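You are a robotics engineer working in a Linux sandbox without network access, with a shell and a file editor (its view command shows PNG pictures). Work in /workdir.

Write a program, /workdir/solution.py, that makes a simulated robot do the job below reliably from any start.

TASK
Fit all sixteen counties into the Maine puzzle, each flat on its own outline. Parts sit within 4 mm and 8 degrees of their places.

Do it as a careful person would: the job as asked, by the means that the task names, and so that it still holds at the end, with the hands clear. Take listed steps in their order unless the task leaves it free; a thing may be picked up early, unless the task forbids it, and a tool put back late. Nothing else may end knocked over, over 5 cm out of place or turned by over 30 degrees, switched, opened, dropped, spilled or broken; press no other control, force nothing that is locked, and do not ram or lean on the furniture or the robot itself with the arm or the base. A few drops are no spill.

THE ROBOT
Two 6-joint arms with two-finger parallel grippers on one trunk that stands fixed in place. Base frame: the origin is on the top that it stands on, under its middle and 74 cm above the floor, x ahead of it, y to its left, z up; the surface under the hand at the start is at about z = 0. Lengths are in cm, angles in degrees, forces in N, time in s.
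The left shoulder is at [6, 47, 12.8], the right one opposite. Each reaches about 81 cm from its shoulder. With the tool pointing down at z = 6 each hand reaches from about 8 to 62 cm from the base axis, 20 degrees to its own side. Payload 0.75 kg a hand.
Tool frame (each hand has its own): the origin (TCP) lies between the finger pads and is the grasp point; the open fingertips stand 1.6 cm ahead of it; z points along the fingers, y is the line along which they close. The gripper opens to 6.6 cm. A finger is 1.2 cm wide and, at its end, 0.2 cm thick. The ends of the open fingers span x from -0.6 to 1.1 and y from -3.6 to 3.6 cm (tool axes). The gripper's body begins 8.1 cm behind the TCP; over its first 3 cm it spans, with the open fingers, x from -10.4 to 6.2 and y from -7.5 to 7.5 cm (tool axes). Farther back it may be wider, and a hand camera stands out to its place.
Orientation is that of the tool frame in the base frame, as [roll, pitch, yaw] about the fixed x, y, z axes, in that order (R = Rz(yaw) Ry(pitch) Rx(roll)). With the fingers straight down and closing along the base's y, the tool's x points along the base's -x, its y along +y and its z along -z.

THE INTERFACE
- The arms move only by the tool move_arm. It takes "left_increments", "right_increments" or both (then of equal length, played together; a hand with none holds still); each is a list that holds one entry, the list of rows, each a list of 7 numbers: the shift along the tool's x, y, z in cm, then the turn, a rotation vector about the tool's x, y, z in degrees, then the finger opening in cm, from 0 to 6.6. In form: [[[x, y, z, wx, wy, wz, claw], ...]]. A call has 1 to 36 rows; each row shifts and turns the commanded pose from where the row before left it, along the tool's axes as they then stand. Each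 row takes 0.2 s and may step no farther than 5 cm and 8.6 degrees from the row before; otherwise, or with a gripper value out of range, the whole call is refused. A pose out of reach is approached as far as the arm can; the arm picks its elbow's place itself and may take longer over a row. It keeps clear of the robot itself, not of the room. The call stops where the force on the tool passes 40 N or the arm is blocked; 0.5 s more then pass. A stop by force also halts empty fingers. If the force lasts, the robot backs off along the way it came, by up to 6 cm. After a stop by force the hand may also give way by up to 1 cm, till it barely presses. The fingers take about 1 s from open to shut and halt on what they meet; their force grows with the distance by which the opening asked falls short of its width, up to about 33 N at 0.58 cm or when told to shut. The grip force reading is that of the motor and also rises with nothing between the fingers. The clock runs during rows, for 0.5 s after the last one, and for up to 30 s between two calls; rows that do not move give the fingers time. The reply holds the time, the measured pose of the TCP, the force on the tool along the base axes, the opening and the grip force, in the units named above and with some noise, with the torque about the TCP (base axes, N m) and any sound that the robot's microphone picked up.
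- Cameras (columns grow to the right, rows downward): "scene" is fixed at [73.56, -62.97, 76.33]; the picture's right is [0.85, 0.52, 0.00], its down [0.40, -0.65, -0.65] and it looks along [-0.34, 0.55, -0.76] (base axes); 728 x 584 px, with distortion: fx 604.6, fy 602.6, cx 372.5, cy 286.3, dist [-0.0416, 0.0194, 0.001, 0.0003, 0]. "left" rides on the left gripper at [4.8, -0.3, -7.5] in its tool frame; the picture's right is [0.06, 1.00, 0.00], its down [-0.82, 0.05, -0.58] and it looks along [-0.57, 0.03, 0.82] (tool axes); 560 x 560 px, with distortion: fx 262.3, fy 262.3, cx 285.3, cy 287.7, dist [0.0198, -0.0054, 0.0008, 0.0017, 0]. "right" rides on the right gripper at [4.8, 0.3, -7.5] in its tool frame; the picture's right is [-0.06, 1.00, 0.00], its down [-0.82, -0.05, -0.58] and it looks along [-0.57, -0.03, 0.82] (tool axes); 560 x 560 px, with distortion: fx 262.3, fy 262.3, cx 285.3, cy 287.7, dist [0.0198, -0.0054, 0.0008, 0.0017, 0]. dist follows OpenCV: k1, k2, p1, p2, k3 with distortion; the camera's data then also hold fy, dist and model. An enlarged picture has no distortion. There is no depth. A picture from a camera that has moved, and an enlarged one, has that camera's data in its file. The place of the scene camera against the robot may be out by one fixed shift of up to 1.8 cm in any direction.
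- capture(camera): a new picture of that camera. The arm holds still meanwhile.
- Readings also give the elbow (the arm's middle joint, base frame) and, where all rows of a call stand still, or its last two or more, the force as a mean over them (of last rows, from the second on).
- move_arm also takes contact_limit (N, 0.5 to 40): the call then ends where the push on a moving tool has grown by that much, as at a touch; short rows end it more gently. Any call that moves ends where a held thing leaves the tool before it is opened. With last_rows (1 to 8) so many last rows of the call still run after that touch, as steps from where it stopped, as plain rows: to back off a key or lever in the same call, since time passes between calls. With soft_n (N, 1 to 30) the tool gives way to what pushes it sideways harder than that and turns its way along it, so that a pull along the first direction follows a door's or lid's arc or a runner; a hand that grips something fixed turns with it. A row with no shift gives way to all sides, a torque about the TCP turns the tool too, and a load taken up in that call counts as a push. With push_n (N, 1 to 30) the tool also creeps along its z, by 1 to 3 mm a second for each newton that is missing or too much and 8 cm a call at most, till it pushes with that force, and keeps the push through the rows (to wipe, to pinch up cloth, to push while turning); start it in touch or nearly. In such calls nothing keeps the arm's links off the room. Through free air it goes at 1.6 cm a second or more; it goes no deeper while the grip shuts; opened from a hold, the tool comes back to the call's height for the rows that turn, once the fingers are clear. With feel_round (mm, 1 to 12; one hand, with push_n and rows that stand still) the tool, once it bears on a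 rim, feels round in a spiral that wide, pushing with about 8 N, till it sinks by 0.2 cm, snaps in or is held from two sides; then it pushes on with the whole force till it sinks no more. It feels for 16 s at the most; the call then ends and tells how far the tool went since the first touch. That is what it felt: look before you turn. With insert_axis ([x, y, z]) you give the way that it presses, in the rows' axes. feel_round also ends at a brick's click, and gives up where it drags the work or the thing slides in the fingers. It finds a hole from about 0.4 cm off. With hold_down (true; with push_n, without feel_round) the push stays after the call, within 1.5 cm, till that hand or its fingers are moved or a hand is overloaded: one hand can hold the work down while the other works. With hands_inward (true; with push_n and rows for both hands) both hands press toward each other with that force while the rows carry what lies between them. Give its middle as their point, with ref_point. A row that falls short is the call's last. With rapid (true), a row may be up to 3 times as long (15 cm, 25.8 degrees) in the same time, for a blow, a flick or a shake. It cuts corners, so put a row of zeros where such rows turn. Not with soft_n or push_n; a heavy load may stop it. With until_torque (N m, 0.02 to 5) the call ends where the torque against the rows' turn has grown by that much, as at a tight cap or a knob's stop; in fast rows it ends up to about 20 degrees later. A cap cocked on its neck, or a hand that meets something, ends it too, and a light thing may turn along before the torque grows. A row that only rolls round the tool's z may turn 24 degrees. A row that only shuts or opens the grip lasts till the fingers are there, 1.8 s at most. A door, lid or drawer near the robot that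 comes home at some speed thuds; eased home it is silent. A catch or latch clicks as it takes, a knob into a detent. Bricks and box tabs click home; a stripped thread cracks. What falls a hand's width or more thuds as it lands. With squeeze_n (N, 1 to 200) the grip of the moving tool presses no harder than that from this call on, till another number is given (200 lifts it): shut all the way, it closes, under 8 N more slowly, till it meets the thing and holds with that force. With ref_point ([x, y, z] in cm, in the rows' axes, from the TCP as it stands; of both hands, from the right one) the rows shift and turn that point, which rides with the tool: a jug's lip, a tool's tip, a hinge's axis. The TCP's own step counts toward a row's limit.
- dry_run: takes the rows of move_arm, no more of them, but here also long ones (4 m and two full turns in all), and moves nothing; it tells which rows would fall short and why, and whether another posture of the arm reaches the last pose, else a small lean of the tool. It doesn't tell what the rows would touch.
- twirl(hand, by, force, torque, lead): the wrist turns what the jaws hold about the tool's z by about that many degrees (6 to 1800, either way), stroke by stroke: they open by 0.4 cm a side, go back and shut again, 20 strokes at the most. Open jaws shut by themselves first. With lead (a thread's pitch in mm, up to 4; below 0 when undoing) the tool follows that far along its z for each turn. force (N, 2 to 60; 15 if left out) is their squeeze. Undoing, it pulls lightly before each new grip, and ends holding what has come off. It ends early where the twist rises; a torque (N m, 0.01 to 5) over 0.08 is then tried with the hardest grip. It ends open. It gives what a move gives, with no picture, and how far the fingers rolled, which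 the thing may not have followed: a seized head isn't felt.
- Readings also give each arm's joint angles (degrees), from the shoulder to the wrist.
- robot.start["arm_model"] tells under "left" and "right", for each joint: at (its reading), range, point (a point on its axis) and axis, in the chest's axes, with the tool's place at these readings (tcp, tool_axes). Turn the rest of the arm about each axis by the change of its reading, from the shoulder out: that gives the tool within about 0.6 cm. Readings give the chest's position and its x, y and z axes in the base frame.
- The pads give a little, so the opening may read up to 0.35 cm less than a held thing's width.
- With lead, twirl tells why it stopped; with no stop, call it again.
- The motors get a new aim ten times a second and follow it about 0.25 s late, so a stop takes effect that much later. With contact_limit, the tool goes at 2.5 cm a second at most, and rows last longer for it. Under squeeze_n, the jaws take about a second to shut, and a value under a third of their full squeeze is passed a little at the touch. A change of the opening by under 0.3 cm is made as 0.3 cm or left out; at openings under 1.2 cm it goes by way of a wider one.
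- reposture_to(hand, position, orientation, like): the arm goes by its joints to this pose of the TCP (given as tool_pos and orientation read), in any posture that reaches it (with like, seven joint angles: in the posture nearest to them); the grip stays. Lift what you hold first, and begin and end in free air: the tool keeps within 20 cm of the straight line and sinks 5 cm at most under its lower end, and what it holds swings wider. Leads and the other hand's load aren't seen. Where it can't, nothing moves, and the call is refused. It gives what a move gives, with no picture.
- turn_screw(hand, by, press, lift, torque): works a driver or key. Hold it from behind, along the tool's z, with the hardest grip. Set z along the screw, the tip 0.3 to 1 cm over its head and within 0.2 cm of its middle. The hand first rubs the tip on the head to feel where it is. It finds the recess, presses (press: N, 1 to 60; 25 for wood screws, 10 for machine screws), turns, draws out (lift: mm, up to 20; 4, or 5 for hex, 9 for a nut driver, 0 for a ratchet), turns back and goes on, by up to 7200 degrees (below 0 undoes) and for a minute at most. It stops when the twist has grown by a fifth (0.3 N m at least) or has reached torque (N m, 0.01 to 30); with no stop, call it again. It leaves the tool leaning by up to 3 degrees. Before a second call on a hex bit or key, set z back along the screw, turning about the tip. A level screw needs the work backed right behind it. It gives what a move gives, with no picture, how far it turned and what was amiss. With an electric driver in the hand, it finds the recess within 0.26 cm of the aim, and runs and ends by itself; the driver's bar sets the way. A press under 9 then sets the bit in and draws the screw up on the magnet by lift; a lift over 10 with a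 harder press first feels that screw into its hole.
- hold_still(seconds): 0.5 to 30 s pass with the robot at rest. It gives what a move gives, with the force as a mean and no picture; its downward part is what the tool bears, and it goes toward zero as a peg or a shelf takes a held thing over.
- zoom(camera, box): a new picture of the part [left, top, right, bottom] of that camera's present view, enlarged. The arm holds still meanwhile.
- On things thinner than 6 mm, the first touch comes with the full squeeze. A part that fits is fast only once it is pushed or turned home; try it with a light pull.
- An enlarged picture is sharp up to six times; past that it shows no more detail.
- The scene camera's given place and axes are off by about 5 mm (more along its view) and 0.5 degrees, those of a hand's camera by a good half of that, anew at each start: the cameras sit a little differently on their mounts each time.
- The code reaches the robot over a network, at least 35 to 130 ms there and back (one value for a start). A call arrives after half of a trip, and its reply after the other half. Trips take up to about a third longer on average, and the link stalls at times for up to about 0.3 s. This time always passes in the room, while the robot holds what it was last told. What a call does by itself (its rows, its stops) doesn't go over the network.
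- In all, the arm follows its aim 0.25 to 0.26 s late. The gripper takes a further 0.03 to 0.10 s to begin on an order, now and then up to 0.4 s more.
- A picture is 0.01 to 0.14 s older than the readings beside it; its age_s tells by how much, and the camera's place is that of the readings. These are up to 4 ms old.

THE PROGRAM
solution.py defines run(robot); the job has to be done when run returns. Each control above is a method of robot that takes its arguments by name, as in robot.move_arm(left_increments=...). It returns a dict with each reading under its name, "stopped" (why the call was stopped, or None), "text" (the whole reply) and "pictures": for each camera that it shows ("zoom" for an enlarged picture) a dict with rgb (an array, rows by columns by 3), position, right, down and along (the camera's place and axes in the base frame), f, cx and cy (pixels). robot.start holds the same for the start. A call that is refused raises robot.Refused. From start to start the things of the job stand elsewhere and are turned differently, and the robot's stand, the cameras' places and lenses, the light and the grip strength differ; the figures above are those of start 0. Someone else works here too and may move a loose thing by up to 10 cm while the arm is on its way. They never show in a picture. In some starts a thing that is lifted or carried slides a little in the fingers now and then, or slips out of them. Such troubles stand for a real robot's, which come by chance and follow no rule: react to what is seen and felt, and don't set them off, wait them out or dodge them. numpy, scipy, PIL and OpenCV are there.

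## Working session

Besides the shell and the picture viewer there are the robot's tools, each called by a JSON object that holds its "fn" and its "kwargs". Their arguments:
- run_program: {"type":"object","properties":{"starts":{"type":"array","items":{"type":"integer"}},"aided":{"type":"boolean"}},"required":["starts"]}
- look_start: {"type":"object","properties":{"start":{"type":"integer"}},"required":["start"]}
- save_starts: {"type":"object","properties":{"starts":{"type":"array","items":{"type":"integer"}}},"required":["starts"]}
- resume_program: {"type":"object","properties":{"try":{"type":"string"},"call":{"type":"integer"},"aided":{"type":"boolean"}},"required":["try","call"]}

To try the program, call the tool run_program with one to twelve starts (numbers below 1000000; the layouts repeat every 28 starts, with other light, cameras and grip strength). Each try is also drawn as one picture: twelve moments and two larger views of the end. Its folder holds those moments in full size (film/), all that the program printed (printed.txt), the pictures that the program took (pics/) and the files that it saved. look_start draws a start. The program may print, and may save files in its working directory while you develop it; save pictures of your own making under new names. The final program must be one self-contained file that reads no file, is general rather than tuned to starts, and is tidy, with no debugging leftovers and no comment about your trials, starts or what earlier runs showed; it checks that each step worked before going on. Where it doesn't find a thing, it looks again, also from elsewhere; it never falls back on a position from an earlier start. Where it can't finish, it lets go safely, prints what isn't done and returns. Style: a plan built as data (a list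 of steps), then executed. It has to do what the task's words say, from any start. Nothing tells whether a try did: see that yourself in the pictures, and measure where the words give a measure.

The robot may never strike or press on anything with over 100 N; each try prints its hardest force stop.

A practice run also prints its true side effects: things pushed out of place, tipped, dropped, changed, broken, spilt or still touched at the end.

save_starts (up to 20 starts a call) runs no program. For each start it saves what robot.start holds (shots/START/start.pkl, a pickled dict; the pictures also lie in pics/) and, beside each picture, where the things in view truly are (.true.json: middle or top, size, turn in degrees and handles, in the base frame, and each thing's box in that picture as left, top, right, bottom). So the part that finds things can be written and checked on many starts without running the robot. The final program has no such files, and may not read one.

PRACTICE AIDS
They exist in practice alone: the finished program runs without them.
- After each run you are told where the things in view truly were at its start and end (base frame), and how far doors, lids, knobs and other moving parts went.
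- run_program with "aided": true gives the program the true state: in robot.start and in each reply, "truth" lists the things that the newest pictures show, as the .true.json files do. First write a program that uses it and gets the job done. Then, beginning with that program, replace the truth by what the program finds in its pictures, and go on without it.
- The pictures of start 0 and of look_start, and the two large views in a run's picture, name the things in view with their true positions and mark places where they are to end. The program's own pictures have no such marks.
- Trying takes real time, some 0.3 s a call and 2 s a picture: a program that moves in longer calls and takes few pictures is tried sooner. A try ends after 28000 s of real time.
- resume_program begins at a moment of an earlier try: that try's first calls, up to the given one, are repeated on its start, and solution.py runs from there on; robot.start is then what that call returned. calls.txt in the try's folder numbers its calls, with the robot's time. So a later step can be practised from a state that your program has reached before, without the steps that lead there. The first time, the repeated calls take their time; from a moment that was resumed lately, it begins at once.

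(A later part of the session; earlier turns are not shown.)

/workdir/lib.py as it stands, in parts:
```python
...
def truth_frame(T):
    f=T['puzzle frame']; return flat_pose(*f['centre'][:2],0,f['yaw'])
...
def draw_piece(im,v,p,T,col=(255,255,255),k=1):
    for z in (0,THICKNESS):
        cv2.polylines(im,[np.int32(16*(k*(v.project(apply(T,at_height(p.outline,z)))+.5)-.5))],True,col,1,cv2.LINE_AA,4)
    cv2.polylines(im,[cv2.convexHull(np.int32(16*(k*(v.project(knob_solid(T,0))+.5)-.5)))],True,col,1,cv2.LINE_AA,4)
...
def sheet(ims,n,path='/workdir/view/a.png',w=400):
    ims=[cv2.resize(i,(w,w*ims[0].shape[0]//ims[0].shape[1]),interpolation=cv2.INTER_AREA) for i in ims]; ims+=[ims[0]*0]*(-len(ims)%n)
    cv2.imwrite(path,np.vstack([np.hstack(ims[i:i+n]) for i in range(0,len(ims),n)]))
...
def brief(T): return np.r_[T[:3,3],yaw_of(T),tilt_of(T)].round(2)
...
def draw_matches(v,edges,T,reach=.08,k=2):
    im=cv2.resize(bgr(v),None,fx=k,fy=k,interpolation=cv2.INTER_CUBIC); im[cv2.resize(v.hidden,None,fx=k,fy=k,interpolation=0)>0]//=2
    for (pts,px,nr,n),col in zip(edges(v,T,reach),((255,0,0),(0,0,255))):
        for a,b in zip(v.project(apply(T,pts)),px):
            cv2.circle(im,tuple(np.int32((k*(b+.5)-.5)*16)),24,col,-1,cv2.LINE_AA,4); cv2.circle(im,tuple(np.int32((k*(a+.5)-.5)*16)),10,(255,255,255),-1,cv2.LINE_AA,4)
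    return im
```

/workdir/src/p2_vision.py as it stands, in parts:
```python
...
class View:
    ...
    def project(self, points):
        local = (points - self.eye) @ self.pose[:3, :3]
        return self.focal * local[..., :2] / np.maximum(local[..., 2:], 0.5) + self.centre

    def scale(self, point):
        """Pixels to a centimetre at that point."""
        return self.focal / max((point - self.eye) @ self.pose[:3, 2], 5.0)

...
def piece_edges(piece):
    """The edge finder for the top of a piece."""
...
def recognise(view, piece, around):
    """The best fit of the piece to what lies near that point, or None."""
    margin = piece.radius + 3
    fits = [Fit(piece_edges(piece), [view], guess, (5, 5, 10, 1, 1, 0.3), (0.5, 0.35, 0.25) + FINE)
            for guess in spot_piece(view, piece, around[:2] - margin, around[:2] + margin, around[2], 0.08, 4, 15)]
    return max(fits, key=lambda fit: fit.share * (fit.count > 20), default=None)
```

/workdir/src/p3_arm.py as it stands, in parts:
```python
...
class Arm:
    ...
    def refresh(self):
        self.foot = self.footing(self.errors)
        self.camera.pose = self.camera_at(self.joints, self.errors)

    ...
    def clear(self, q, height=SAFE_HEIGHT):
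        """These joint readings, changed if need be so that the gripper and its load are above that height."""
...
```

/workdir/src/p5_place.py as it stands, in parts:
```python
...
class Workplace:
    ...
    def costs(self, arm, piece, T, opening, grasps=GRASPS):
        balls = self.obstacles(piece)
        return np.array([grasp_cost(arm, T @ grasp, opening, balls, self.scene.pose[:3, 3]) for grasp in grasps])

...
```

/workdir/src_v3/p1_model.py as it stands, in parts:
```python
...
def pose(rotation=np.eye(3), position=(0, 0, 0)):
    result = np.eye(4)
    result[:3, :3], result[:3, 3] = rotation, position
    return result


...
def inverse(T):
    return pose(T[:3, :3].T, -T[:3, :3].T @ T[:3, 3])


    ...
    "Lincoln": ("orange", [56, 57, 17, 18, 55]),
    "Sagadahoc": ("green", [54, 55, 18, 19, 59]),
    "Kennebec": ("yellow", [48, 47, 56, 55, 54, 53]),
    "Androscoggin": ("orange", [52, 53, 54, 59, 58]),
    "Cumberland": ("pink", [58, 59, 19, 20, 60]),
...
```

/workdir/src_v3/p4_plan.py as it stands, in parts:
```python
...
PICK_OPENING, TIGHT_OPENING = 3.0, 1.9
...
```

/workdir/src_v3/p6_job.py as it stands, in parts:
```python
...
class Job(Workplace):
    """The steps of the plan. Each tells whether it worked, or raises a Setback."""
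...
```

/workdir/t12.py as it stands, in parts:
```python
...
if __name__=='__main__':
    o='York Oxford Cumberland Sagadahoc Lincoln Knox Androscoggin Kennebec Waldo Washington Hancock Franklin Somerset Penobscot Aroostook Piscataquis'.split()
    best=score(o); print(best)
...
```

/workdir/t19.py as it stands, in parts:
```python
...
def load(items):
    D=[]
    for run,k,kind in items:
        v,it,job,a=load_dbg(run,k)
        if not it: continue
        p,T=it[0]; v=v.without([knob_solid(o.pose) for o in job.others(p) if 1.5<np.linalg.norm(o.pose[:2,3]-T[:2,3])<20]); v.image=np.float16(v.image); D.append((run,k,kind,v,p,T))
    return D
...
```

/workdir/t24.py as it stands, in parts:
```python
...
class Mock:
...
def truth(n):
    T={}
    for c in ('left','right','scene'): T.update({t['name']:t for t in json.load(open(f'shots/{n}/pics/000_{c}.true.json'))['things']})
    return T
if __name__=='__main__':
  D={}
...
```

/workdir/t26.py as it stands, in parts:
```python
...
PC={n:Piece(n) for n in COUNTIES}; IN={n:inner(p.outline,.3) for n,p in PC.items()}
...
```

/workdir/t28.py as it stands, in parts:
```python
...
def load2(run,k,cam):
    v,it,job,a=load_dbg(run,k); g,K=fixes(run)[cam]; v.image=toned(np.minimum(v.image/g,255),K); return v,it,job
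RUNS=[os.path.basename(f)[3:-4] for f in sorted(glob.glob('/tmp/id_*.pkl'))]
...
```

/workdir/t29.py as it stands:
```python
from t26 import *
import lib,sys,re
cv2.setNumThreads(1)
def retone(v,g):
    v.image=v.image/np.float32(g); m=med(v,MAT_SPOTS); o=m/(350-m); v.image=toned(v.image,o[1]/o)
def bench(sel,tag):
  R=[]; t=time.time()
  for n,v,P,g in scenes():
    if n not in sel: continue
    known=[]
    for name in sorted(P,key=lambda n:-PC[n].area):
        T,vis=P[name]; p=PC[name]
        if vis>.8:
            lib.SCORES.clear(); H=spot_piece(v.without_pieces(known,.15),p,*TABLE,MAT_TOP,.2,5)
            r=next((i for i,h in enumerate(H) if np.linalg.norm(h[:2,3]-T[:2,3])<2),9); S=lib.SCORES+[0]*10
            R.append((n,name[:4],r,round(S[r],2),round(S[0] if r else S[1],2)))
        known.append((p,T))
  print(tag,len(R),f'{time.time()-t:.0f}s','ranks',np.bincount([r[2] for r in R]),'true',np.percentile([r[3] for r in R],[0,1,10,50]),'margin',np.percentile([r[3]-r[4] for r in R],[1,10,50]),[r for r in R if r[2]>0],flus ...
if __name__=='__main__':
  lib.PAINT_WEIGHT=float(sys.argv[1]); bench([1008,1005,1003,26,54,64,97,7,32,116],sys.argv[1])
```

```bash
cd /workdir && sed -i 's/lib.PAINT_WEIGHT=float(sys.argv\[1\]); bench(\[1008,1005,1003,26,54,64,97,7,32,116\],sys.argv\[1\])/lib.PAINT_WEIGHT=float(sys.argv[1]); bench([1008,1005,1003,26,54,64,97,7,32,116,99,104,2017,2005,98,2001,33,110,59,1001],sys.argv[1])/' t29.py && cat > t31.py <<'EOF'
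from t28 import *
import lib
cv2.setNumThreads(1)
t=time.time(); R=[]
for run in RUNS:
    for k,name,cam,T,share,count,old,s,b,around in pickle.load(open(f'/tmp/id_{run}.pkl','rb'))[0]:
        v,it,job=load2(run,k,cam); lib.SCORES.clear(); f=recognise(v,PC[name],around)
        R.append((run[9:],k,name[:4],cam[0],round(share,2),old,round(f.share,2) if f else 0,f.count if f else 0,round(max(lib.SCORES+[0]),2),round(f.pose[2,3]-around[2],2) if f else 0))
pickle.dump(R,open('/tmp/R31.pkl','wb'))
true=[r for r in R if r[4]>.8 or r[5]>.74]; false=[r for r in R if r not in true]
print(len(R),f'{time.time()-t:.0f}s','true low:',sorted(true,key=lambda r:r[6])[:14],'\nlow score',sorted(true,key=lambda r:r[8])[:6],'\nfalse high',sorted(false,key=lambda r:-r[6])[:12],'\nz',np.percentile([r[9] for r in true],[0,1,50,99,100]))
EOF
(python t29.py 0.5 > /tmp/o0 2>&1 &) ; python t31.py; sleep 100; cat /tmp/o0
```

```text
466 132s true low: [('7', 64, 'Oxfo', 'l', 0.98, 0.98, 0, 0, 0, 0), ('1002', 69, 'Wash', 'r', 0.13, 1.0, 0, 0, 0, 0), ('1008', 12, 'Kenn', 's', 0.89, 0.3, 0.69, 64, 1.03, np.float64(0.01)), ('1008', 19, 'Saga', 's', 0.84, 0.84, 0.84, 61, 1.2, np.float64(0.03)), ('1001', 21, 'York', 'r', 0.83, 0.85, 0.85, 86, 1.45, np.float64(0.03)), ('7', 5, 'Wash', 's', 0.87, 0.98, 0.87, 156, 1.48, np.float64(0.21)), ('1000', 113, 'Some', 'l', 0.88, 0.88, 0.88, 113, 0.78, np.float64(0.02)), ('1005', 77, 'Wash', 'l', 0.87, 0.0, 0.88, 113, 1.01, np.float64(0.13)), ('7', 121, 'Peno', 'l', 0.9, 0.86, 0.9, 142, 0.9, np.float64(-0.02)), ('1008', 399, 'Linc', 'r', 0.88, 0.88, 0.9, 54, 1.07, np.float64(0.08)), ('26', 194, 'Saga', 'r', 0.98, 0.98, 0.91, 43, 0.94, np.float64(0.03)), ('1006', 105, 'Peno', 'l', 0.92, 0.92, 0.92, 151, 0.99, np.float64(0.14)), ('1008', 16, 'York', 's', 0.92, 0.92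, 0.92, 88, 1.55, np.float64(0.07)), ('1000', 33, 'Oxfo', 'l', 0.93, 0.93, 0.93, 106, 0.95, np.float64(0.33))] 
low score [('7', 64, 'Oxfo', 'l', 0.98, 0.98, 0, 0, 0, 0), ('1002', 69, 'Wash', 'r', 0.13, 1.0, 0, 0, 0, 0), ('1002', 117, 'Some', 'l', 1.0, 1.0, 1.0, 127, 0.71, np.float64(0.25)), ('1005', 20, 'Peno', 'r', 1.0, 1.0, 1.0, 120, 0.72, np.float64(0.03)), ('1005', 109, 'Peno', 'r', 0.98, 0.98, 0.98, 124, 0.74, np.float64(0.03)), ('1002', 28, 'Oxfo', 'l', 1.0, 1.0, 1.0, 101, 0.75, np.float64(-0.02))] 
false high [('1005', 18, 'Knox', 's', 0.68, 0.71, 0.71, 41, 1.2, np.float64(0.01)), ('1001', 269, 'Knox', 's', 0.69, 0.65, 0.68, 44, 0.99, np.float64(0.01)), ('1001', 270, 'Knox', 'r', 0.67, 0.46, 0.66, 35, 0.9, np.float64(0.02)), ('1005', 378, 'Wald', 's', 0.58, 0.35, 0.62, 40, 0.88, np.float64(-0.05)), ('12', 11, 'Wald', 's', 0.58, 0.54, 0.59, 49, 1.04, np.float64(0.05)), ('7', 10, 'Wald', 's', 0.57, 0.57, 0.57, 48, 1.06, np.float64(0.05)), ('1005', 377, 'Wald', 's', 0.53, 0.54, 0.54, 46, 1.04, np.float64(0.08)), ('12', 9, 'Kenn', 's', 0.48, 0.5, 0.51, 47, 1.01, np.float64(-0.03)), ('1005', 412, 'Wald', 'l', 0.6, 0.49, 0.5, 36, 0.99, np.float64(-0.04)), ('1005', 409, 'Wald', 'l', 0.47, 0.31, 0.49, 36, 1.03, np.float64(-0.06)), ('1001', 282, 'Knox', 'r', 0.62, 0.0, 0.48, 32, 0.83, np.float64(0.06)), ('1005', 391, 'Wald', 'l', 0.41, 0.33, 0.47, 29, 0.89, np.float64(-0.09))] 
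z [-0.67 -0.27  0.06  0.49  0.74]
```

```bash
cd /workdir && cat > t32.py <<'EOF'
from t28 import *
import lib
ims=[]
for spec in sys.argv[1:]:
    run,kk=spec.split(':'); run=next(r for r in RUNS if r[9:]==run)
    for k,name,cam,T,share,count,old,s,b,around in pickle.load(open(f'/tmp/id_{run}.pkl','rb'))[0]:
        if k!=int(kk): continue
        v,it,job=load2(run,k,cam); p=PC[name]; f=recognise(v,p,around)
        T=f.pose if f else it[0][1]; print(spec,around,brief(T),brief(p.pose) if p.pose is not None else '')
        im=draw_matches(v,piece_edges(p),T,k=2); draw_piece(im,v,p,T,k=2); c=np.int32(2*v.project(T[:3,3])); r=int(2*v.scale(T[:3,3])*(p.radius+1.5))
        im=np.pad(im,((r,r),(r,r),(0,0)))[max(c[1],0):c[1]+2*r,max(c[0],0):c[0]+2*r]; ims.append(cv2.resize(im,(500,500)))
sheet(ims,4,w=450)
EOF
python t32.py 7:64 1002:69 1008:12 1005:18 1001:269 1001:270 1001:282 1008:19; cat /tmp/o0
```

```text
7:64 [29.242  7.453  0.6  ] [29.19  7.13  0.67  3.2   1.89] 
1002:69 [-28.126   9.866   0.6  ] [-34.02   5.81   0.73 -93.38   0.57] 
1008:12 [-43.125 -15.321   0.6  ] [-42.66 -15.16   0.61  95.17   7.03] 
1005:18 [30.363  5.256  0.6  ] [ 30.13   5.22   0.61 158.51   0.42] 
1001:269 [ 1.193 -7.932  1.35 ] [ 1.32 -7.77  1.36  1.23  3.3 ] 
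1001:270 [ 1.193 -7.932  1.35 ] [ 1.36 -7.98  1.37 -0.55  0.98] 
1001:282 [-47.24  -19.664   0.   ] [-47.06 -20.78   0.06  75.06   1.71] 
1008:19 [-41.866   6.64    0.6  ] [-41.56   6.58   0.63   9.7    0.72] 
```

View /workdir/view/a.png

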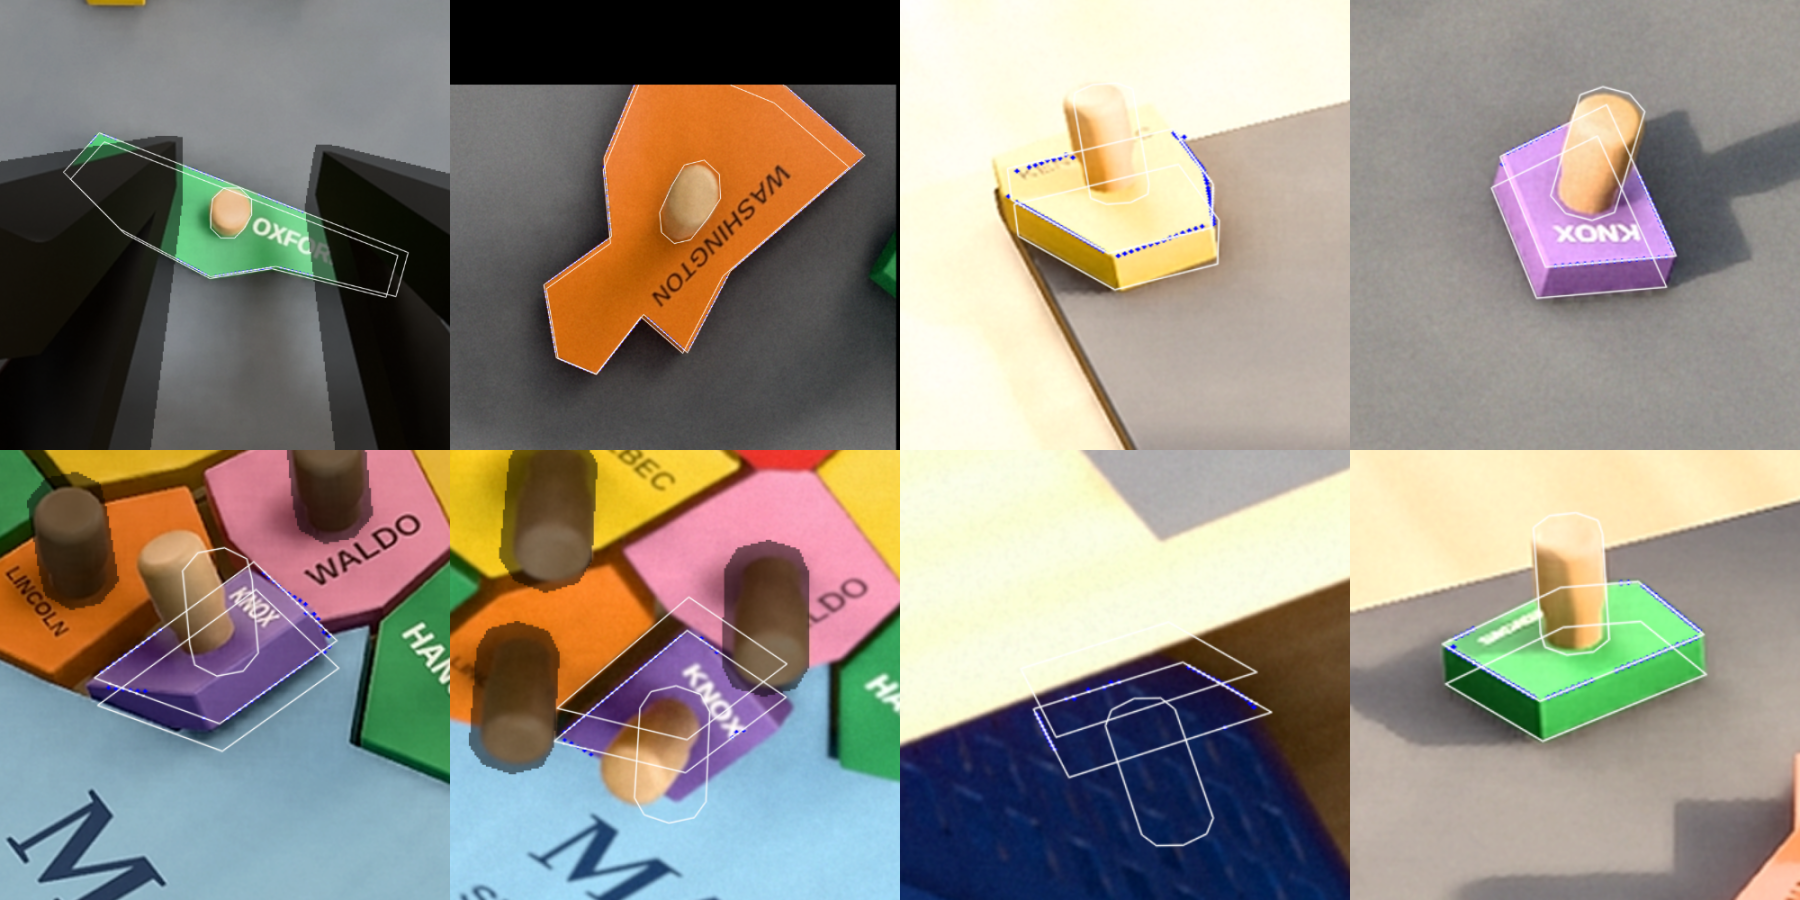

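```bash
cd /workdir && cat /tmp/o0; awk '/^\[679\]|^\[680\]/{p=1} p{print} /^\[813\]|^\[814\]/{exit}' runs/022_start1001/log.txt | grep -v "    e \|track\|frame" | cut -c1-175 | sed 's/array//; s/  */ /g' | head -130
```

```text
[679] review Kennebec True True [0.07 0.15 0.01] 
[680] review Franklin True True [-0.37 -0.05 0.01] 
[680] STEP review True 890 
[680] STEP fit York True 890 
[680] STEP fit Oxford True 890 
[680] STEP fit Cumberland True 890 
[680] STEP fit Aroostook True 890 
[680] STEP fit Washington True 890 
[680] STEP fit Hancock True 890 
[680] STEP fit Penobscot True 890 
[680] STEP fit Piscataquis True 890 
[680] STEP fit Somerset True 890 
[680] STEP fit Waldo True 890 
[680] STEP fit Knox True 890 
[680] room -0.007 {'Knox': np.float64(0.057)} 
[680] ===== Knox left lean 28 cost 1.9 False 
[682] identify Knox left (76, 1.0, ([ 0.64, -8.02, 1.44, 1.62, 0.95])) <209>
[686] resight Knox 77 1.0 [ 0.05 -0.01 0.07 -0.03 -0.01 -0.01] <210>
[690] at grasp [-0.03 0.29 -0.07 -0.02 0.02 0.06] 
[691] width 0.92 
[693] camera 447 0.9 [ 0.11 -0.04 0.06 -0. 0.05 0.03] elbow 55 
[693] piece 2 60 0.97 vs goal [-1.55 -1.27 1.15 -0.13 -0.09 0.04] change [-0.57 -1.05 -0.3 -0.05 -0.12 -0.01] <211>
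[693] <212>
[701] camera 456 0.9 [ 0.1 -0.05 0.04 -0.01 0.05 0.01] elbow 56 
[701] piece 2 60 0.98 vs goal [-1.7 -1.95 0.69 -0.02 0.02 0.02] change [-0.18 -0.16 0.43 -0.01 -0.03 0.03] <213>
[701] <214>
[705] camera 705 0.96 [ 0.08 0.04 0.01 -0.03 0.05 0.03] elbow 53 
[705] piece 2 106 1.0 vs goal [-1.45 -1.12 0.63 -0.05 0.01 -0.02] change [ 0.25 0.83 -0.06 -0.03 -0.01 -0.04] <215>
[705] <216>
[705] room 0.03 {'Knox': np.float64(0.016)} 
[705] ===== Knox left lean 28 cost 1.9 False 
[707] identify Knox left (57, 1.04, ([ 0.67, -8. , 1.43, 0.32, 0.62])) <217>
[709] resight Knox 53 1.0 [ 0.04 -0.27 0.04 0. -0.01 -0.01] <218>
[715] at grasp [-0.01 -0.09 -0.22 -0.03 -0.04 0.18] 
[716] width 0.92 
[718] camera 445 0.89 [ 0.1 -0.04 0.03 -0. 0.04 0.04] elbow 55 
[718] piece 2 58 1.02 vs goal [-0.74 -0.58 0.25 -0.12 0.08 0.01] change [-0.78 0.3 0.11 -0.01 0.01 -0.03] <219>
[718] <220>
[721] camera 462 0.92 [ 0.08 -0.03 0.04 -0.02 0.01 0.03] elbow 55 
[721] piece 2 58 1.0 vs goal [-1.76 -1.01 0.29 -0.01 -0.03 0.04] change [-0.61 0.08 0.65 -0.01 -0.03 0.03] <221>
[721] <222>
[725] camera 718 0.96 [ 0.14 0.06 -0.03 -0.04 0.04 0.04] elbow 52 
[725] piece 2 107 1.0 vs goal [-1.47 -1.11 1.6 -0.02 -0.03 -0.03] change [ 0.3 -0.11 1.31 -0.01 -0. -0.06] <223>
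[725] <224>
[729] identify Lincoln scene (82, 0.98, ([ 18.56, -16.7 , 0.07, 122.85, 1.85])) <225>
[729] ===== Lincoln left lean 20 cost 9.6 [ 30. 3. 0.6 180. 0. ] 
[731] identify Lincoln left (77, 1.0, ([ 18.8 , -16.77, 0.78, 121.33, 3.67])) <226>
[734] resight Lincoln 72 1.01 [ 0.33 -0.46 0.36 -0. 0.02 -0.07] <227>
[738] at grasp [-0.16 0.05 0.04 -0.03 -0.05 0.03] 
[739] width 0.92 
[741] resight Lincoln 28 0.85 [-0.48 -0.75 0.94 -0.01 0.03 0.14] <228>
[745] ===== Lincoln left lean 28 cost 6.4 False 
[748] identify Lincoln left (80, 1.0, ([ 30.02, 3. , 0.66, -179.5 , 3.4 ])) <229>
[750] resight Lincoln 79 1.0 [-0.12 0.41 0.2 -0.02 -0.02 -0.01] <230>
[752] at grasp [ 0.22 -0.22 0.46 -0. 0.04 -0.01] 
[753] width 0.95 
[754] BIAS [ 0.03 1.45 -3.32 -0.3 1.49 0.37] [ 35.89 51.8 40.9 11.32 61.83 -29.18] 
[755] resight Lincoln 47 0.85 [ 0.53 -0.71 0.6 -0.03 -0.05 -0.04] <231>
[757] BIAS [-0.01 1.33 -3.24 -0.82 1.68 0.58] [ 35.74 51.53 46.77 13.32 55.74 -31.96] 
[763] camera 507 0.8 [-0.1 0. 0.01 0.01 -0.05 -0. ] elbow 47 
[763] piece 2 40 0.98 vs goal [-1.02 -2.09 -0.17 0.14 0.17 0.89] change [-0.4 -1.88 -0.14 0.06 0.05 0.05] <232>
[763] <233>
[763] way in [-0.05 -0.05] 0.02 
[773] hover [ 2.77 0.67 -0.21 -0.1 -0.06 0.24] 
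[774] lowered [ 3.21 0.27 -0.17 0.01 0.09 -0.5 ] 
[775] lowered [ 3.19 0.25 -0.22 0.01 0.09 -0.5 ] 
[776] lowered [ 3.19 0.25 -0.22 0.01 0.09 -0.5 ] 
[777] lowered [ 3.19 0.25 -0.22 0.01 0.09 -0.5 ] 
[778] flat Oxford 46 1.0 [ 0.6 -0.04 -0. ] [ 1.03 -0.07 0.07] 
[779] camera 503 0.83 [-0.09 -0.12 0.01 0. -0.06 0. ] elbow 52 
[779] piece 2 42 1.02 vs goal [-2.08 -2.84 1.41 -0.03 -0.07 0.57] change [ 1.13 -2.73 1.22 0.03 0.02 0.01] <234>
[779] <235>
[780] lowered [ 3.13 2.49 -0.08 0.21 0.11 -0.3 ] 
[781] lowered [ 3.21 2.49 0.07 0.23 0.08 -0.27] 
[782] lowered [ 2.84 3.08 -0.14 0.05 -0.08 -0.23] 
[783] lowered [ 3.23 3.32 -0.14 0.02 -0.05 0.01] 
[785] camera 434 0.78 [-0.16 -0.08 0.04 -0. -0.07 0.02] elbow 53 
[785] piece 2 23 0.61 vs goal [-2.97 -6.56 -0.49 -0.14 -0.1 0.04] change [ 0.33 -3.35 -0.65 -0.06 -0.11 -0. ] <236>
[785] <237>
[788] camera 445 0.76 [-0.17 -0.12 0.03 0.02 -0.08 0.02] elbow 54 
[788] piece 2 40 0.91 vs goal [-0.41 -5.89 2.12 0.2 0.09 0.08] change [ 0.46 -1.65 1.91 0.17 0.09 0.11] <238>
[788] <239>
[796] camera 439 0.78 [-0.17 -0.13 -0.02 0.06 -0.07 -0.01] elbow 55 
[796] piece 2 43 1.0 vs goal [-0.85 -6.02 0.8 0.14 0.09 0.05] change [ 1.03 -0.75 0.34 0.09 0.05 0.07] <240>
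[796] <241>
[799] flat Oxford 54 0.96 [-1.24 0.09 0.01] [0.24 0. 0.09] 
[799] flat Waldo 3 1.0 [-0.14 -0.06 0.02] [ 0.8 -0. 0.15] 
[800] camera 629 0.83 [-0.09 -0.14 -0.1 0.04 -0.08 -0. ] elbow 52 
[800] piece 2 90 1.0 vs goal [ 0.5 -1.1 -1.12 0.26 0.22 0.02] change [ 1.28 4.92 -1.95 0.12 0.13 -0.04] <242>
[800] <243>
[800] room 0.024 {'Knox': np.float64(0.025)} 
[800] ===== Knox left lean 35 cost 2.7 False 
[804] identify Knox left (26, 0.5, ([ 1.39, -7.95, 1.57, 178.6 , 0.79])) <244>
[804] identify Knox left (31, 0.76, ([ 1.25, -7.78, 1.96, 0.23, 0.38])) <245>
[806] resight Knox 27 0.71 [ 0.12 -0.03 0.19 0.03 0. -0.07] <246>
[809] at grasp [-0.84 0.43 0.25 0.07 -0.03 0.09] 
[810] width 0.88 
[812] camera 789 0.94 [ 0.04 -0.05 -0.03 0. 0.03 0.04] elbow 66 
[812] piece 2 11 0.55 vs goal [-0.21 -0.48 -0.98 0.42 0.26 0.54] change [-0.07 -0.13 -1.26 -0.14 -0.01 0.04] <247>
[812] piece 2 11 0.55 vs goal [-0.21 -0.48 -0.98 0.42 0.26 0.54] change [-0.07 -0.13 -1.26 -0.14 -0.01 0.04] <248>
[812] piece 1 11 0.79 vs goal [-0.21 -0.48 -0.98 0.42 0.26 0.54] change [-0.07 -0.13 -1.26 -0.14 -0.01 0.04] <249>
[812] piece 1 11 0.79 vs goal [-0.21 -0.48 -0.98 0.42 0.26 0.54] change [-0.07 -0.13 -1.26 -0.14 -0.01 0.04] <250>
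[812] <251>
[812] SETBACK fit Lincoln Knox is not where it should be 
[816] ===== Lincoln right lean 48 cost 13.9 [ 0. 24. 0. 60. 0.] 
[819] identify Lincoln right (51, 0.96, ([-1.1 , -8.69, 1.4 , 0.86, 0.96])) <252>
[821] resight Lincoln 44 0.96 [-0.22 0.07 -0.51 -0.01 0.03 0.01] <253>
[827] at grasp [ 0.67 0.89 -0.33 -0.19 0.21 -1.08] 
[828] width 0.92 
[830] resight Lincoln 64 0.83 [-0.18 -0.42 0.86 0.12 -0.11 -0.01] <254>
[834] ===== Lincoln left lean 42 cost 5.6 False 
[837] identify Lincoln left (86, 0.91, ([-0.12, 24.04, 0.16, 59.43, 0.77])) <255>
[839] resight Lincoln 84 0.89 [ 0.05 0.19 0. 0. -0.01 0.01] <256>
[841] at grasp [ 0.15 -0. -0.17 0.01 -0.01 -0.13] 
[842] width 0.95 
[844] resight Lincoln 31 1.0 [ 0.75 -0.16 0.1 -0.02 -0.02 -0.08] <257>
[848] flat Somerset 21 1.05 [-1.04 -0.05 -0. ] [-1.04 -0.01 0.05] 
[848] flat Waldo 57 0.92 [-1.14 -0.14 0.05] [-0.2 -0.08 0.18] 
[849] camera 287 0.92 [ 0.17 0.19 0.08 -0.09 0.06 0.03] elbow 42 
[849] piece 2 77 0.95 vs goal [-0.77 -0.53 -0.07 0.1 0.23 0.95] change [-0.25 -0.38 -0.05 0.01 0.01 0.03] <258>
[849] <259>
[849] way in [0.1 0.15] 0.11 
[853] hover [ 1.06 0.63 -0.2 -0.03 0.04 -0.05] 
[854] lowered [ 0.84 1.05 -0.39 -0.12 0.05 0.05] 
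[856] camera 310 0.92 [ 0.19 0.19 0.07 -0.08 0.06 0.03] elbow 42 
[856] piece 2 76 1.0 vs goal [-0.43 -0.97 0.18 0.21 0.12 0.02] change [ 0.64 -0.04 -0.13 -0.05 -0.01 0.01] <260>
[856] <261>
[861] camera 234 0.91 [ 0.1 0.06 0.04 -0.05 0.05 0.05] elbow 42 
[861] piece 2 75 0.96 vs goal [-1.39 -0.13 0.5 -0.01 -0.02 0.1 ] change [-0.26 0.08 0.22 -0.04 -0.02 0.02] <262>
[861] <263>
```

```bash
cd /workdir && cat /tmp/o0 | tail -1; grep -n "Lincoln" runs/022_start1001/log.txt | head -12 | cut -c1-150; grep -n "Lincoln" runs/022_start1007/log.txt | head -22 | cut -c1-150; cat > t33.py <<'EOF'
from lib import *
import sys
for run in sorted(glob.glob('runs/022*')):
    D,A=pickle.load(open(run+'/drives.pkl','rb'))
    for hand in ('right','left'):
        d=[x for x in D if x[1]==hand and x[7]]
        if len(d)<20: continue
        B=np.array([x[11] for x in d]); U=np.array([x[12] for x in d])
        print(run[9:],hand[0],len(d),'bias p95',np.percentile(np.abs(B),95,0).round(1),'max',np.abs(B).max(0).round(1),'usual max',np.abs(U).max(0).round(1),'min elbow',round(min(x[9][2] for x in d)))
EOF
python t33.py
```

```text
52:[79] identify Lincoln scene (82, 0.98, array([ 18.55, -16.7 ,   0.06, 122.88,   1.87]))  <15>
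582:[503] ===== Lincoln right lean 55 cost inf False 
583:[503] SETBACK fit Lincoln no hand can take Lincoln where it lies 
585:[507] identify Lincoln scene (82, 0.98, array([ 18.56, -16.7 ,   0.07, 122.85,   1.88]))  <156>
586:[507] ===== Lincoln right lean 55 cost inf False 
587:[507] SETBACK fit Lincoln no hand can take Lincoln where it lies 
589:[510] identify Lincoln scene (81, 0.96, array([ 18.56, -16.7 ,   0.07, 122.85,   1.87]))  <157>
590:[510] ===== Lincoln right lean 55 cost inf False 
591:[510] SETBACK fit Lincoln no hand can take Lincoln where it lies 
593:[513] identify Lincoln scene (82, 0.98, array([ 18.56, -16.7 ,   0.07, 122.86,   1.88]))  <158>
594:[513] ===== Lincoln right lean 55 cost inf False 
595:[513] SETBACK fit Lincoln no hand can take Lincoln where it lies 
51:[78] identify Lincoln scene (92, 1.0, array([ 17.17, -12.48,   0.57,  20.39,   1.11]))  <14>
562:[478] ===== Lincoln right lean 55 cost inf False 
563:[478] SETBACK fit Lincoln no hand can take Lincoln where it lies 
565:[482] identify Lincoln scene (92, 1.0, array([ 17.17, -12.48,   0.57,  20.39,   1.08]))  <154>
566:[482] ===== Lincoln right lean 55 cost inf False 
567:[482] SETBACK fit Lincoln no hand can take Lincoln where it lies 
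569:[485] identify Lincoln scene (92, 1.0, array([ 17.17, -12.47,   0.56,  20.4 ,   1.08]))  <155>
570:[485] ===== Lincoln right lean 55 cost inf False 
571:[485] SETBACK fit Lincoln no hand can take Lincoln where it lies 
573:[488] identify Lincoln scene (92, 1.0, array([ 17.17, -12.47,   0.57,  20.42,   1.04]))  <156>
574:[488] ===== Lincoln right lean 55 cost inf False 
575:[488] SETBACK fit Lincoln no hand can take Lincoln where it lies 
576:[488] STEP fit Lincoln False 643 
836:[674] identify Lincoln scene (92, 1.0, array([ 17.17, -12.47,   0.57,  20.41,   1.08]))  <218>
837:[674] ===== Lincoln left lean 28 cost 6.4 False 
838:[676] identify Lincoln left (62, 0.78, array([ 17.19, -12.46,   0.74,  20.28,   0.52]))  <219>
840:[678] resight Lincoln 66 0.85 [ 1.07 1.51 -0.57 -0.12 -0.07 -0.09]  <220>
845:[683] resight Lincoln 34 0.81 [ 0.13 -2.97 2.09 0.04 -0.04 0.01]  <221>
885:[708] STEP fit Lincoln True 905 
904:[722] review Lincoln True True [ 0.07 0.09 -0.05] 
922:[726] STEP fit Lincoln True 910 
start1000 r 186 bias p95 [0.5 0.7 1.7 0.5 1.3 0.8] max [1.  1.  2.8 1.9 1.8 2.4] usual max [0.1 0.4 1.3 0.3 1.1 0.6] min elbow 39
start1000 l 126 bias p95 [0.4 0.5 1.4 0.5 0.6 0.7] max [0.8 1.2 2.  0.9 1.  1.2] usual max [0.2 0.2 0.8 0.3 0.3 0.3] min elbow 23
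start1001 r 163 bias p95 [0.5 0.9 0.9 0.5 0.8 0.7] max [1.  1.5 2.1 0.7 1.3 1.3] usual max [0.1 0.3 0.5 0.3 0.4 0.1] min elbow 26
start1001 l 301 bias p95 [0.4 0.8 2.  0.5 1.  0.6] max [0.7 1.7 2.9 0.8 1.9 1.3] usual max [0.2 0.8 1.4 0.3 0.9 0.4] min elbow 34
start1002 r 127 bias p95 [0.5 0.6 0.7 0.6 0.7 0.7] max [0.8 0.9 1.3 0.8 1.1 1.3] usual max [0.3 0.5 0.4 0.4 0.4 0.4] min elbow 20
start1002 l 172 bias p95 [0.3 0.5 1.2 0.4 0.9 0.5] max [0.4 0.9 2.2 0.8 1.1 0.8] usual max [0.2 0.4 1.  0.2 0.6 0.3] min elbow 37
start1003 r 32 bias p95 [0.3 0.5 0.5 0.3 0.5 0.5] max [0.4 0.7 0.6 0.3 0.5 0.7] usual max [0.  0.2 0.3 0.1 0.2 0.1] min elbow 47
start1004 r 146 bias p95 [0.4 0.5 0.6 0.4 0.9 0.4] max [0.6 0.7 1.6 0.6 1.3 1. ] usual max [0.1 0.2 0.4 0.2 0.8 0.2] min elbow 41
start1004 l 134 bias p95 [0.3 0.7 0.7 0.4 0.6 0.5] max [0.5 1.2 1.4 0.5 0.8 0.8] usual max [0.1 0.4 0.3 0.2 0.2 0.2] min elbow 46
start1005 r 345 bias p95 [1.1 0.7 0.9 0.9 0.9 1.4] max [1.7 1.2 1.7 1.5 1.4 2.3] usual max [0.9 0.6 0.4 0.8 0.6 1.1] min elbow 29
start1005 l 206 bias p95 [0.7 0.8 1.  0.3 0.8 1.1] max [1.4 1.2 1.6 0.7 1.4 1.8] usual max [0.4 0.6 0.7 0.1 0.5 0.6] min elbow 38
start1006 r 193 bias p95 [0.4 0.6 0.6 0.5 0.7 0.6] max [0.8 0.8 2.4 0.9 1.3 1.4] usual max [0.2 0.4 0.4 0.3 0.4 0.6] min elbow 47
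start1006 l 128 bias p95 [0.3 0.6 1.2 0.4 1.1 0.4] max [0.7 1.4 3.  0.7 2.  0.8] usual max [0.2 0.3 0.4 0.3 0.7 0.2] min elbow 29
start1007 r 132 bias p95 [0.3 0.5 1.2 0.5 0.7 0.6] max [0.6 1.2 1.7 0.9 1.2 1.2] usual max [0.2 0.3 0.8 0.2 0.3 0.3] min elbow 27
start1007 l 190 bias p95 [0.3 0.4 0.9 0.5 0.6 0.5] max [0.8 0.6 2.  1.  1.  0.8] usual max [0.2 0.2 0.8 0.3 0.3 0.3] min elbow 35
start1008 r 384 bias p95 [0.6 0.6 0.6 0.4 0.8 0.7] max [0.9 1.  1.2 1.4 1.3 1. ] usual max [0.4 0.4 0.3 0.2 0.5 0.3] min elbow 44
start1008 l 375 bias p95 [1.1 0.5 1.2 0.7 0.8 1.4] max [1.7 0.9 2.2 1.  1.2 2.3] usual max [0.8 0.3 1.1 0.5 0.7 0.9] min elbow 27
start26 r 218 bias p95 [0.3 0.7 0.7 0.4 0.7 0.4] max [0.6 1.1 1.7 0.7 1.3 0.6] usual max [0.1 0.6 0.4 0.2 0.5 0.2] min elbow 30
start26 l 259 bias p95 [0.6 0.5 0.9 0.4 0.7 0.6] max [0.9 0.8 1.5 0.9 1.  1.1] usual max [0.3 0.2 0.7 0.2 0.5 0.4] min elbow 49
```

```bash
cd /workdir && cat plot.py | head -30; cat > t34.py <<'EOF'
from lib import *
ims=[]
for run,hand in (('1001','left'),('1000','right'),('1006','left'),('1005','right'),('1002','left'),('1008','left')):
    D,A=pickle.load(open(f'runs/022_start{run}/drives.pkl','rb')); d=[x for x in D if x[1]==hand and x[7]]
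    im=np.full((300,1500,3),255,np.uint8); cv2.putText(im,run+hand,(4,16),0,.5,(0,0,0))
    for y in range(-3,4): cv2.line(im,(0,150-45*y),(1500,150-45*y),(200,200,200) if y else (0,0,0))
    X=np.linspace(10,1490,len(d))
    for i,x in enumerate(d):
        if x[6]==4.0: cv2.line(im,(int(X[i]),0),(int(X[i]),300),(225,225,225))
    for j,c in ((0,(0,160,160)),(1,(0,160,0)),(2,(0,0,255)),(4,(255,0,0)),(5,(200,0,200))):
        cv2.polylines(im,[np.int32(np.c_[X,150-45*np.array([x[11][j] for x in d])])],False,c,1,cv2.LINE_AA)
    cv2.polylines(im,[np.int32(np.c_[X,300-2*np.array([x[10][2] for x in d])])],False,(90,90,90),1,cv2.LINE_AA)
    ims.append(im)
cv2.imwrite('view/a.png',np.vstack(ims))
EOF
python t34.py; cat /tmp/o0 | tail -1; pgrep -af t29
```

```text
import cv2,numpy as np
def panel(series,W=300,H=220,title='',xy=False):
    im=np.full((H,W,3),255,np.uint8); cols=[(200,0,0),(0,0,220),(0,140,0),(0,140,200),(150,0,150),(100,100,100)]
    X=[s[0] if xy else np.arange(len(s)) for s in series]; Y=[s[1] if xy else np.asarray(s) for s in series]
    x0,x1=min(map(np.min,X)),max(map(np.max,X)); y0,y1=min(map(np.min,Y)),max(map(np.max,Y))
    f=lambda x,y:(int(8+(x-x0)/(x1-x0+1e-9)*(W-16)),int(H-8-(y-y0)/(y1-y0+1e-9)*(H-30)))
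    cv2.line(im,f(x0,0),f(x1,0),(200,200,200),1)
    for x,y,c in zip(X,Y,cols):
        p=[f(a,b) for a,b in zip(x,y)]
        cv2.polylines(im,[np.array(p)],False,c,1,cv2.LINE_AA)
        for q in p: cv2.circle(im,q,1,c,-1)
    cv2.putText(im,f'{title} y[{y0:.2f},{y1:.2f}]',(4,13),0,.42,(0,0,0),1,cv2.LINE_AA); cv2.rectangle(im,(0,0),(W-1,H-1),(0,0,0),1)
    return im
```

View /workdir/view/a.png

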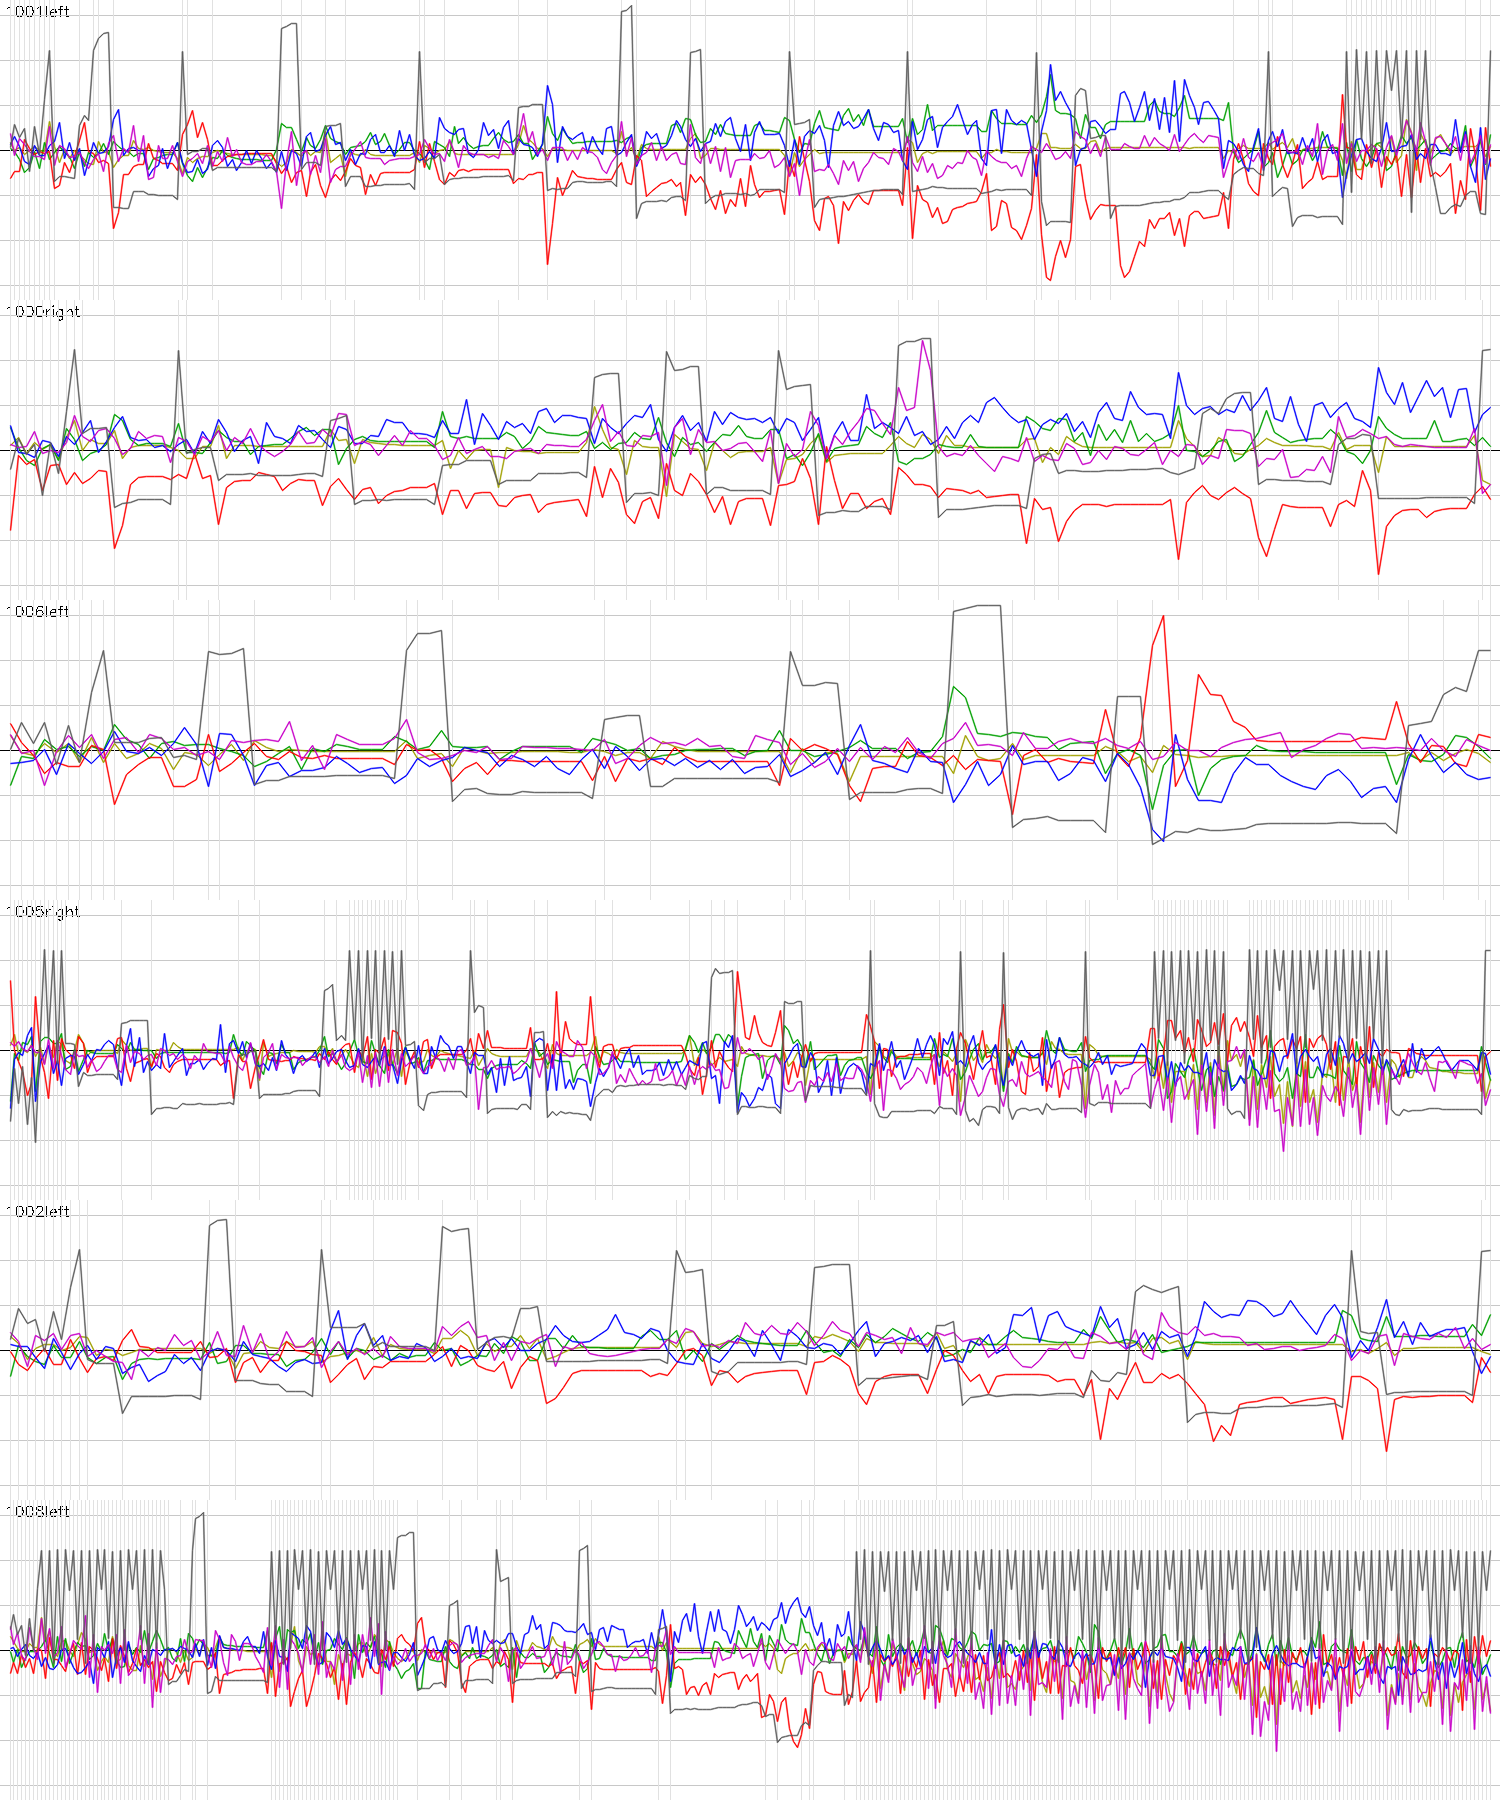

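```bash
cd /workdir && tail -1 /tmp/o0; cat > t35.py <<'EOF'
# put costs per piece over layouts, for a given order
from t24 import *
def puts(job,name,before):
    p=job.pieces[name]
    for o in job.pieces.values(): o.pose=o.goal if o.name in before else None
    return [job.costs(a,p,p.goal,TIGHT_OPENING).min() for a in job.arms.values()]
def jobs():
    for n in range(28):
        job=Job(Mock(n)); F=truth_frame(truth(n)); job.scene.pose=inverse(F)@job.scene.pose
        for a in job.arms.values(): a.base=inverse(F); a.refresh()
        yield n,F,job
if __name__=='__main__':
    J=sorted(jobs(),key=lambda j:-j[1][0,3]); print([(n,*F[:2,3].round(1)) for n,F,_ in J[:9]]); J=J[:9]
    base='York Oxford Cumberland Aroostook Washington Hancock Penobscot Piscataquis Somerset'.split()
    for name,bef in [('York',None),('Cumberland','York Oxford'),('Waldo',''),('Waldo','Knox Lincoln'),('Knox','Waldo'),('Knox','Waldo Lincoln'),('Knox','Lincoln'),('Lincoln','Waldo Knox'),('Lincoln','Waldo'),('Lincoln','Waldo Sagadahoc'),('Sagadahoc','Waldo Knox Lincoln'),('Androscoggin','Waldo Knox Lincoln Sagadahoc'),('Kennebec','Waldo Knox Lincoln Sagadahoc Androscoggin')]:
        b=[] if bef is None else bef.split() if name=='Cumberland' else base+bef.split()
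        print(f'{name:12s}{str(bef):45s}',' '.join('%4.1f/%4.1f'%tuple(puts(j,name,b)) for _,_,j in J),flush=True)
EOF
python t35.py; tail -1 /tmp/o0
```

```text
[(25, np.float64(50.1), np.float64(2.2)), (6, np.float64(49.9), np.float64(7.9)), (19, np.float64(49.9), np.float64(7.5)), (20, np.float64(49.8), np.float64(-3.7)), (2, np.float64(49.5), np.float64(7.0)), (4, np.float64(49.5), np.float64(7.0)), (11, np.float64(49.5), np.float64(7.0)), (13, np.float64(49.5), np.float64(7.0)), (14, np.float64(49.5), np.float64(7.0))]
York        None                                           2.4/ inf  3.2/ 3.9  3.2/ 4.3  1.7/ inf  3.0/ 4.3  3.0/ 4.3  3.0/ 4.3  3.0/ 4.3  3.0/ 4.5
Cumberland  York Oxford                                    2.3/ 8.8  3.1/ 2.7  3.1/ 2.7  1.5/ inf  2.8/ 2.7  2.8/ 2.7  2.8/ 2.7  2.8/ 2.7  2.8/ 3.0
Waldo                                                      2.3/ 1.7  3.5/ 1.1  3.4/ 1.2  1.5/ 2.4  3.1/ 1.2  3.1/ 1.2  3.1/ 1.2  3.1/ 1.2  3.1/ 1.3
Waldo       Knox Lincoln                                   2.3/ 1.7  3.5/ 1.1  3.4/ 1.2  1.5/ 2.4  3.1/ 1.2  3.1/ 1.2  3.1/ 1.2  3.1/ 1.2  3.1/ 1.3
Knox        Waldo                                          7.2/ 2.2  inf/ 1.4  inf/ 1.4  2.0/ 3.0  inf/ 1.4  inf/ 1.4  inf/ 1.4  inf/ 1.4  inf/ 1.7
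Knox        Waldo Lincoln                                  inf/ 2.2  inf/ 1.4  inf/ 1.4  4.3/ 3.0  inf/ 1.4  inf/ 1.4  inf/ 1.4  inf/ 1.7  inf/ 1.7
Knox        Lincoln                                        9.4/ 2.2  inf/ 1.4  inf/ 1.4  4.2/ 3.0  inf/ 1.4  inf/ 1.4  inf/ 1.4  inf/ 1.7  inf/ 1.7
Lincoln     Waldo Knox                                     4.7/ inf 10.1/ 5.4 10.0/ 5.2  2.5/ inf  6.7/ 5.2  6.7/ 5.2  6.7/ 5.2  6.7/ 5.5  6.7/ 5.5
Lincoln     Waldo                                          2.9/ 2.4  8.8/ 1.7  8.7/ 1.7  1.8/ 5.1  4.9/ 1.7  4.9/ 1.7  4.9/ 1.7  4.9/ 1.8  4.9/ 1.9
Lincoln     Waldo Sagadahoc                                3.2/ 2.4  9.1/ 1.7  9.0/ 1.7  1.8/ 5.1  6.2/ 1.7  6.2/ 1.7  6.2/ 1.7  6.2/ 1.8  6.2/ 1.9
Sagadahoc   Waldo Knox Lincoln                             2.5/ inf  4.4/ 3.3  4.1/ 3.0  1.7/ inf  3.4/ 3.1  3.4/ 3.1  3.4/ 3.1  3.4/ 3.4  3.4/ 3.4
AndroscogginWaldo Knox Lincoln Sagadahoc                   1.8/ 3.6  2.5/ 2.1  2.5/ 2.0  1.2/ inf  2.4/ 2.0  2.4/ 2.0  2.4/ 2.0  2.4/ 2.0  2.4/ 2.2
Kennebec    Waldo Knox Lincoln Sagadahoc Androscoggin      1.8/ 2.4  2.9/ 1.5  2.7/ 1.5  1.3/ 6.8  2.5/ 1.5  2.5/ 1.5  2.5/ 1.5  2.5/ 1.6  2.5/ 1.7
```

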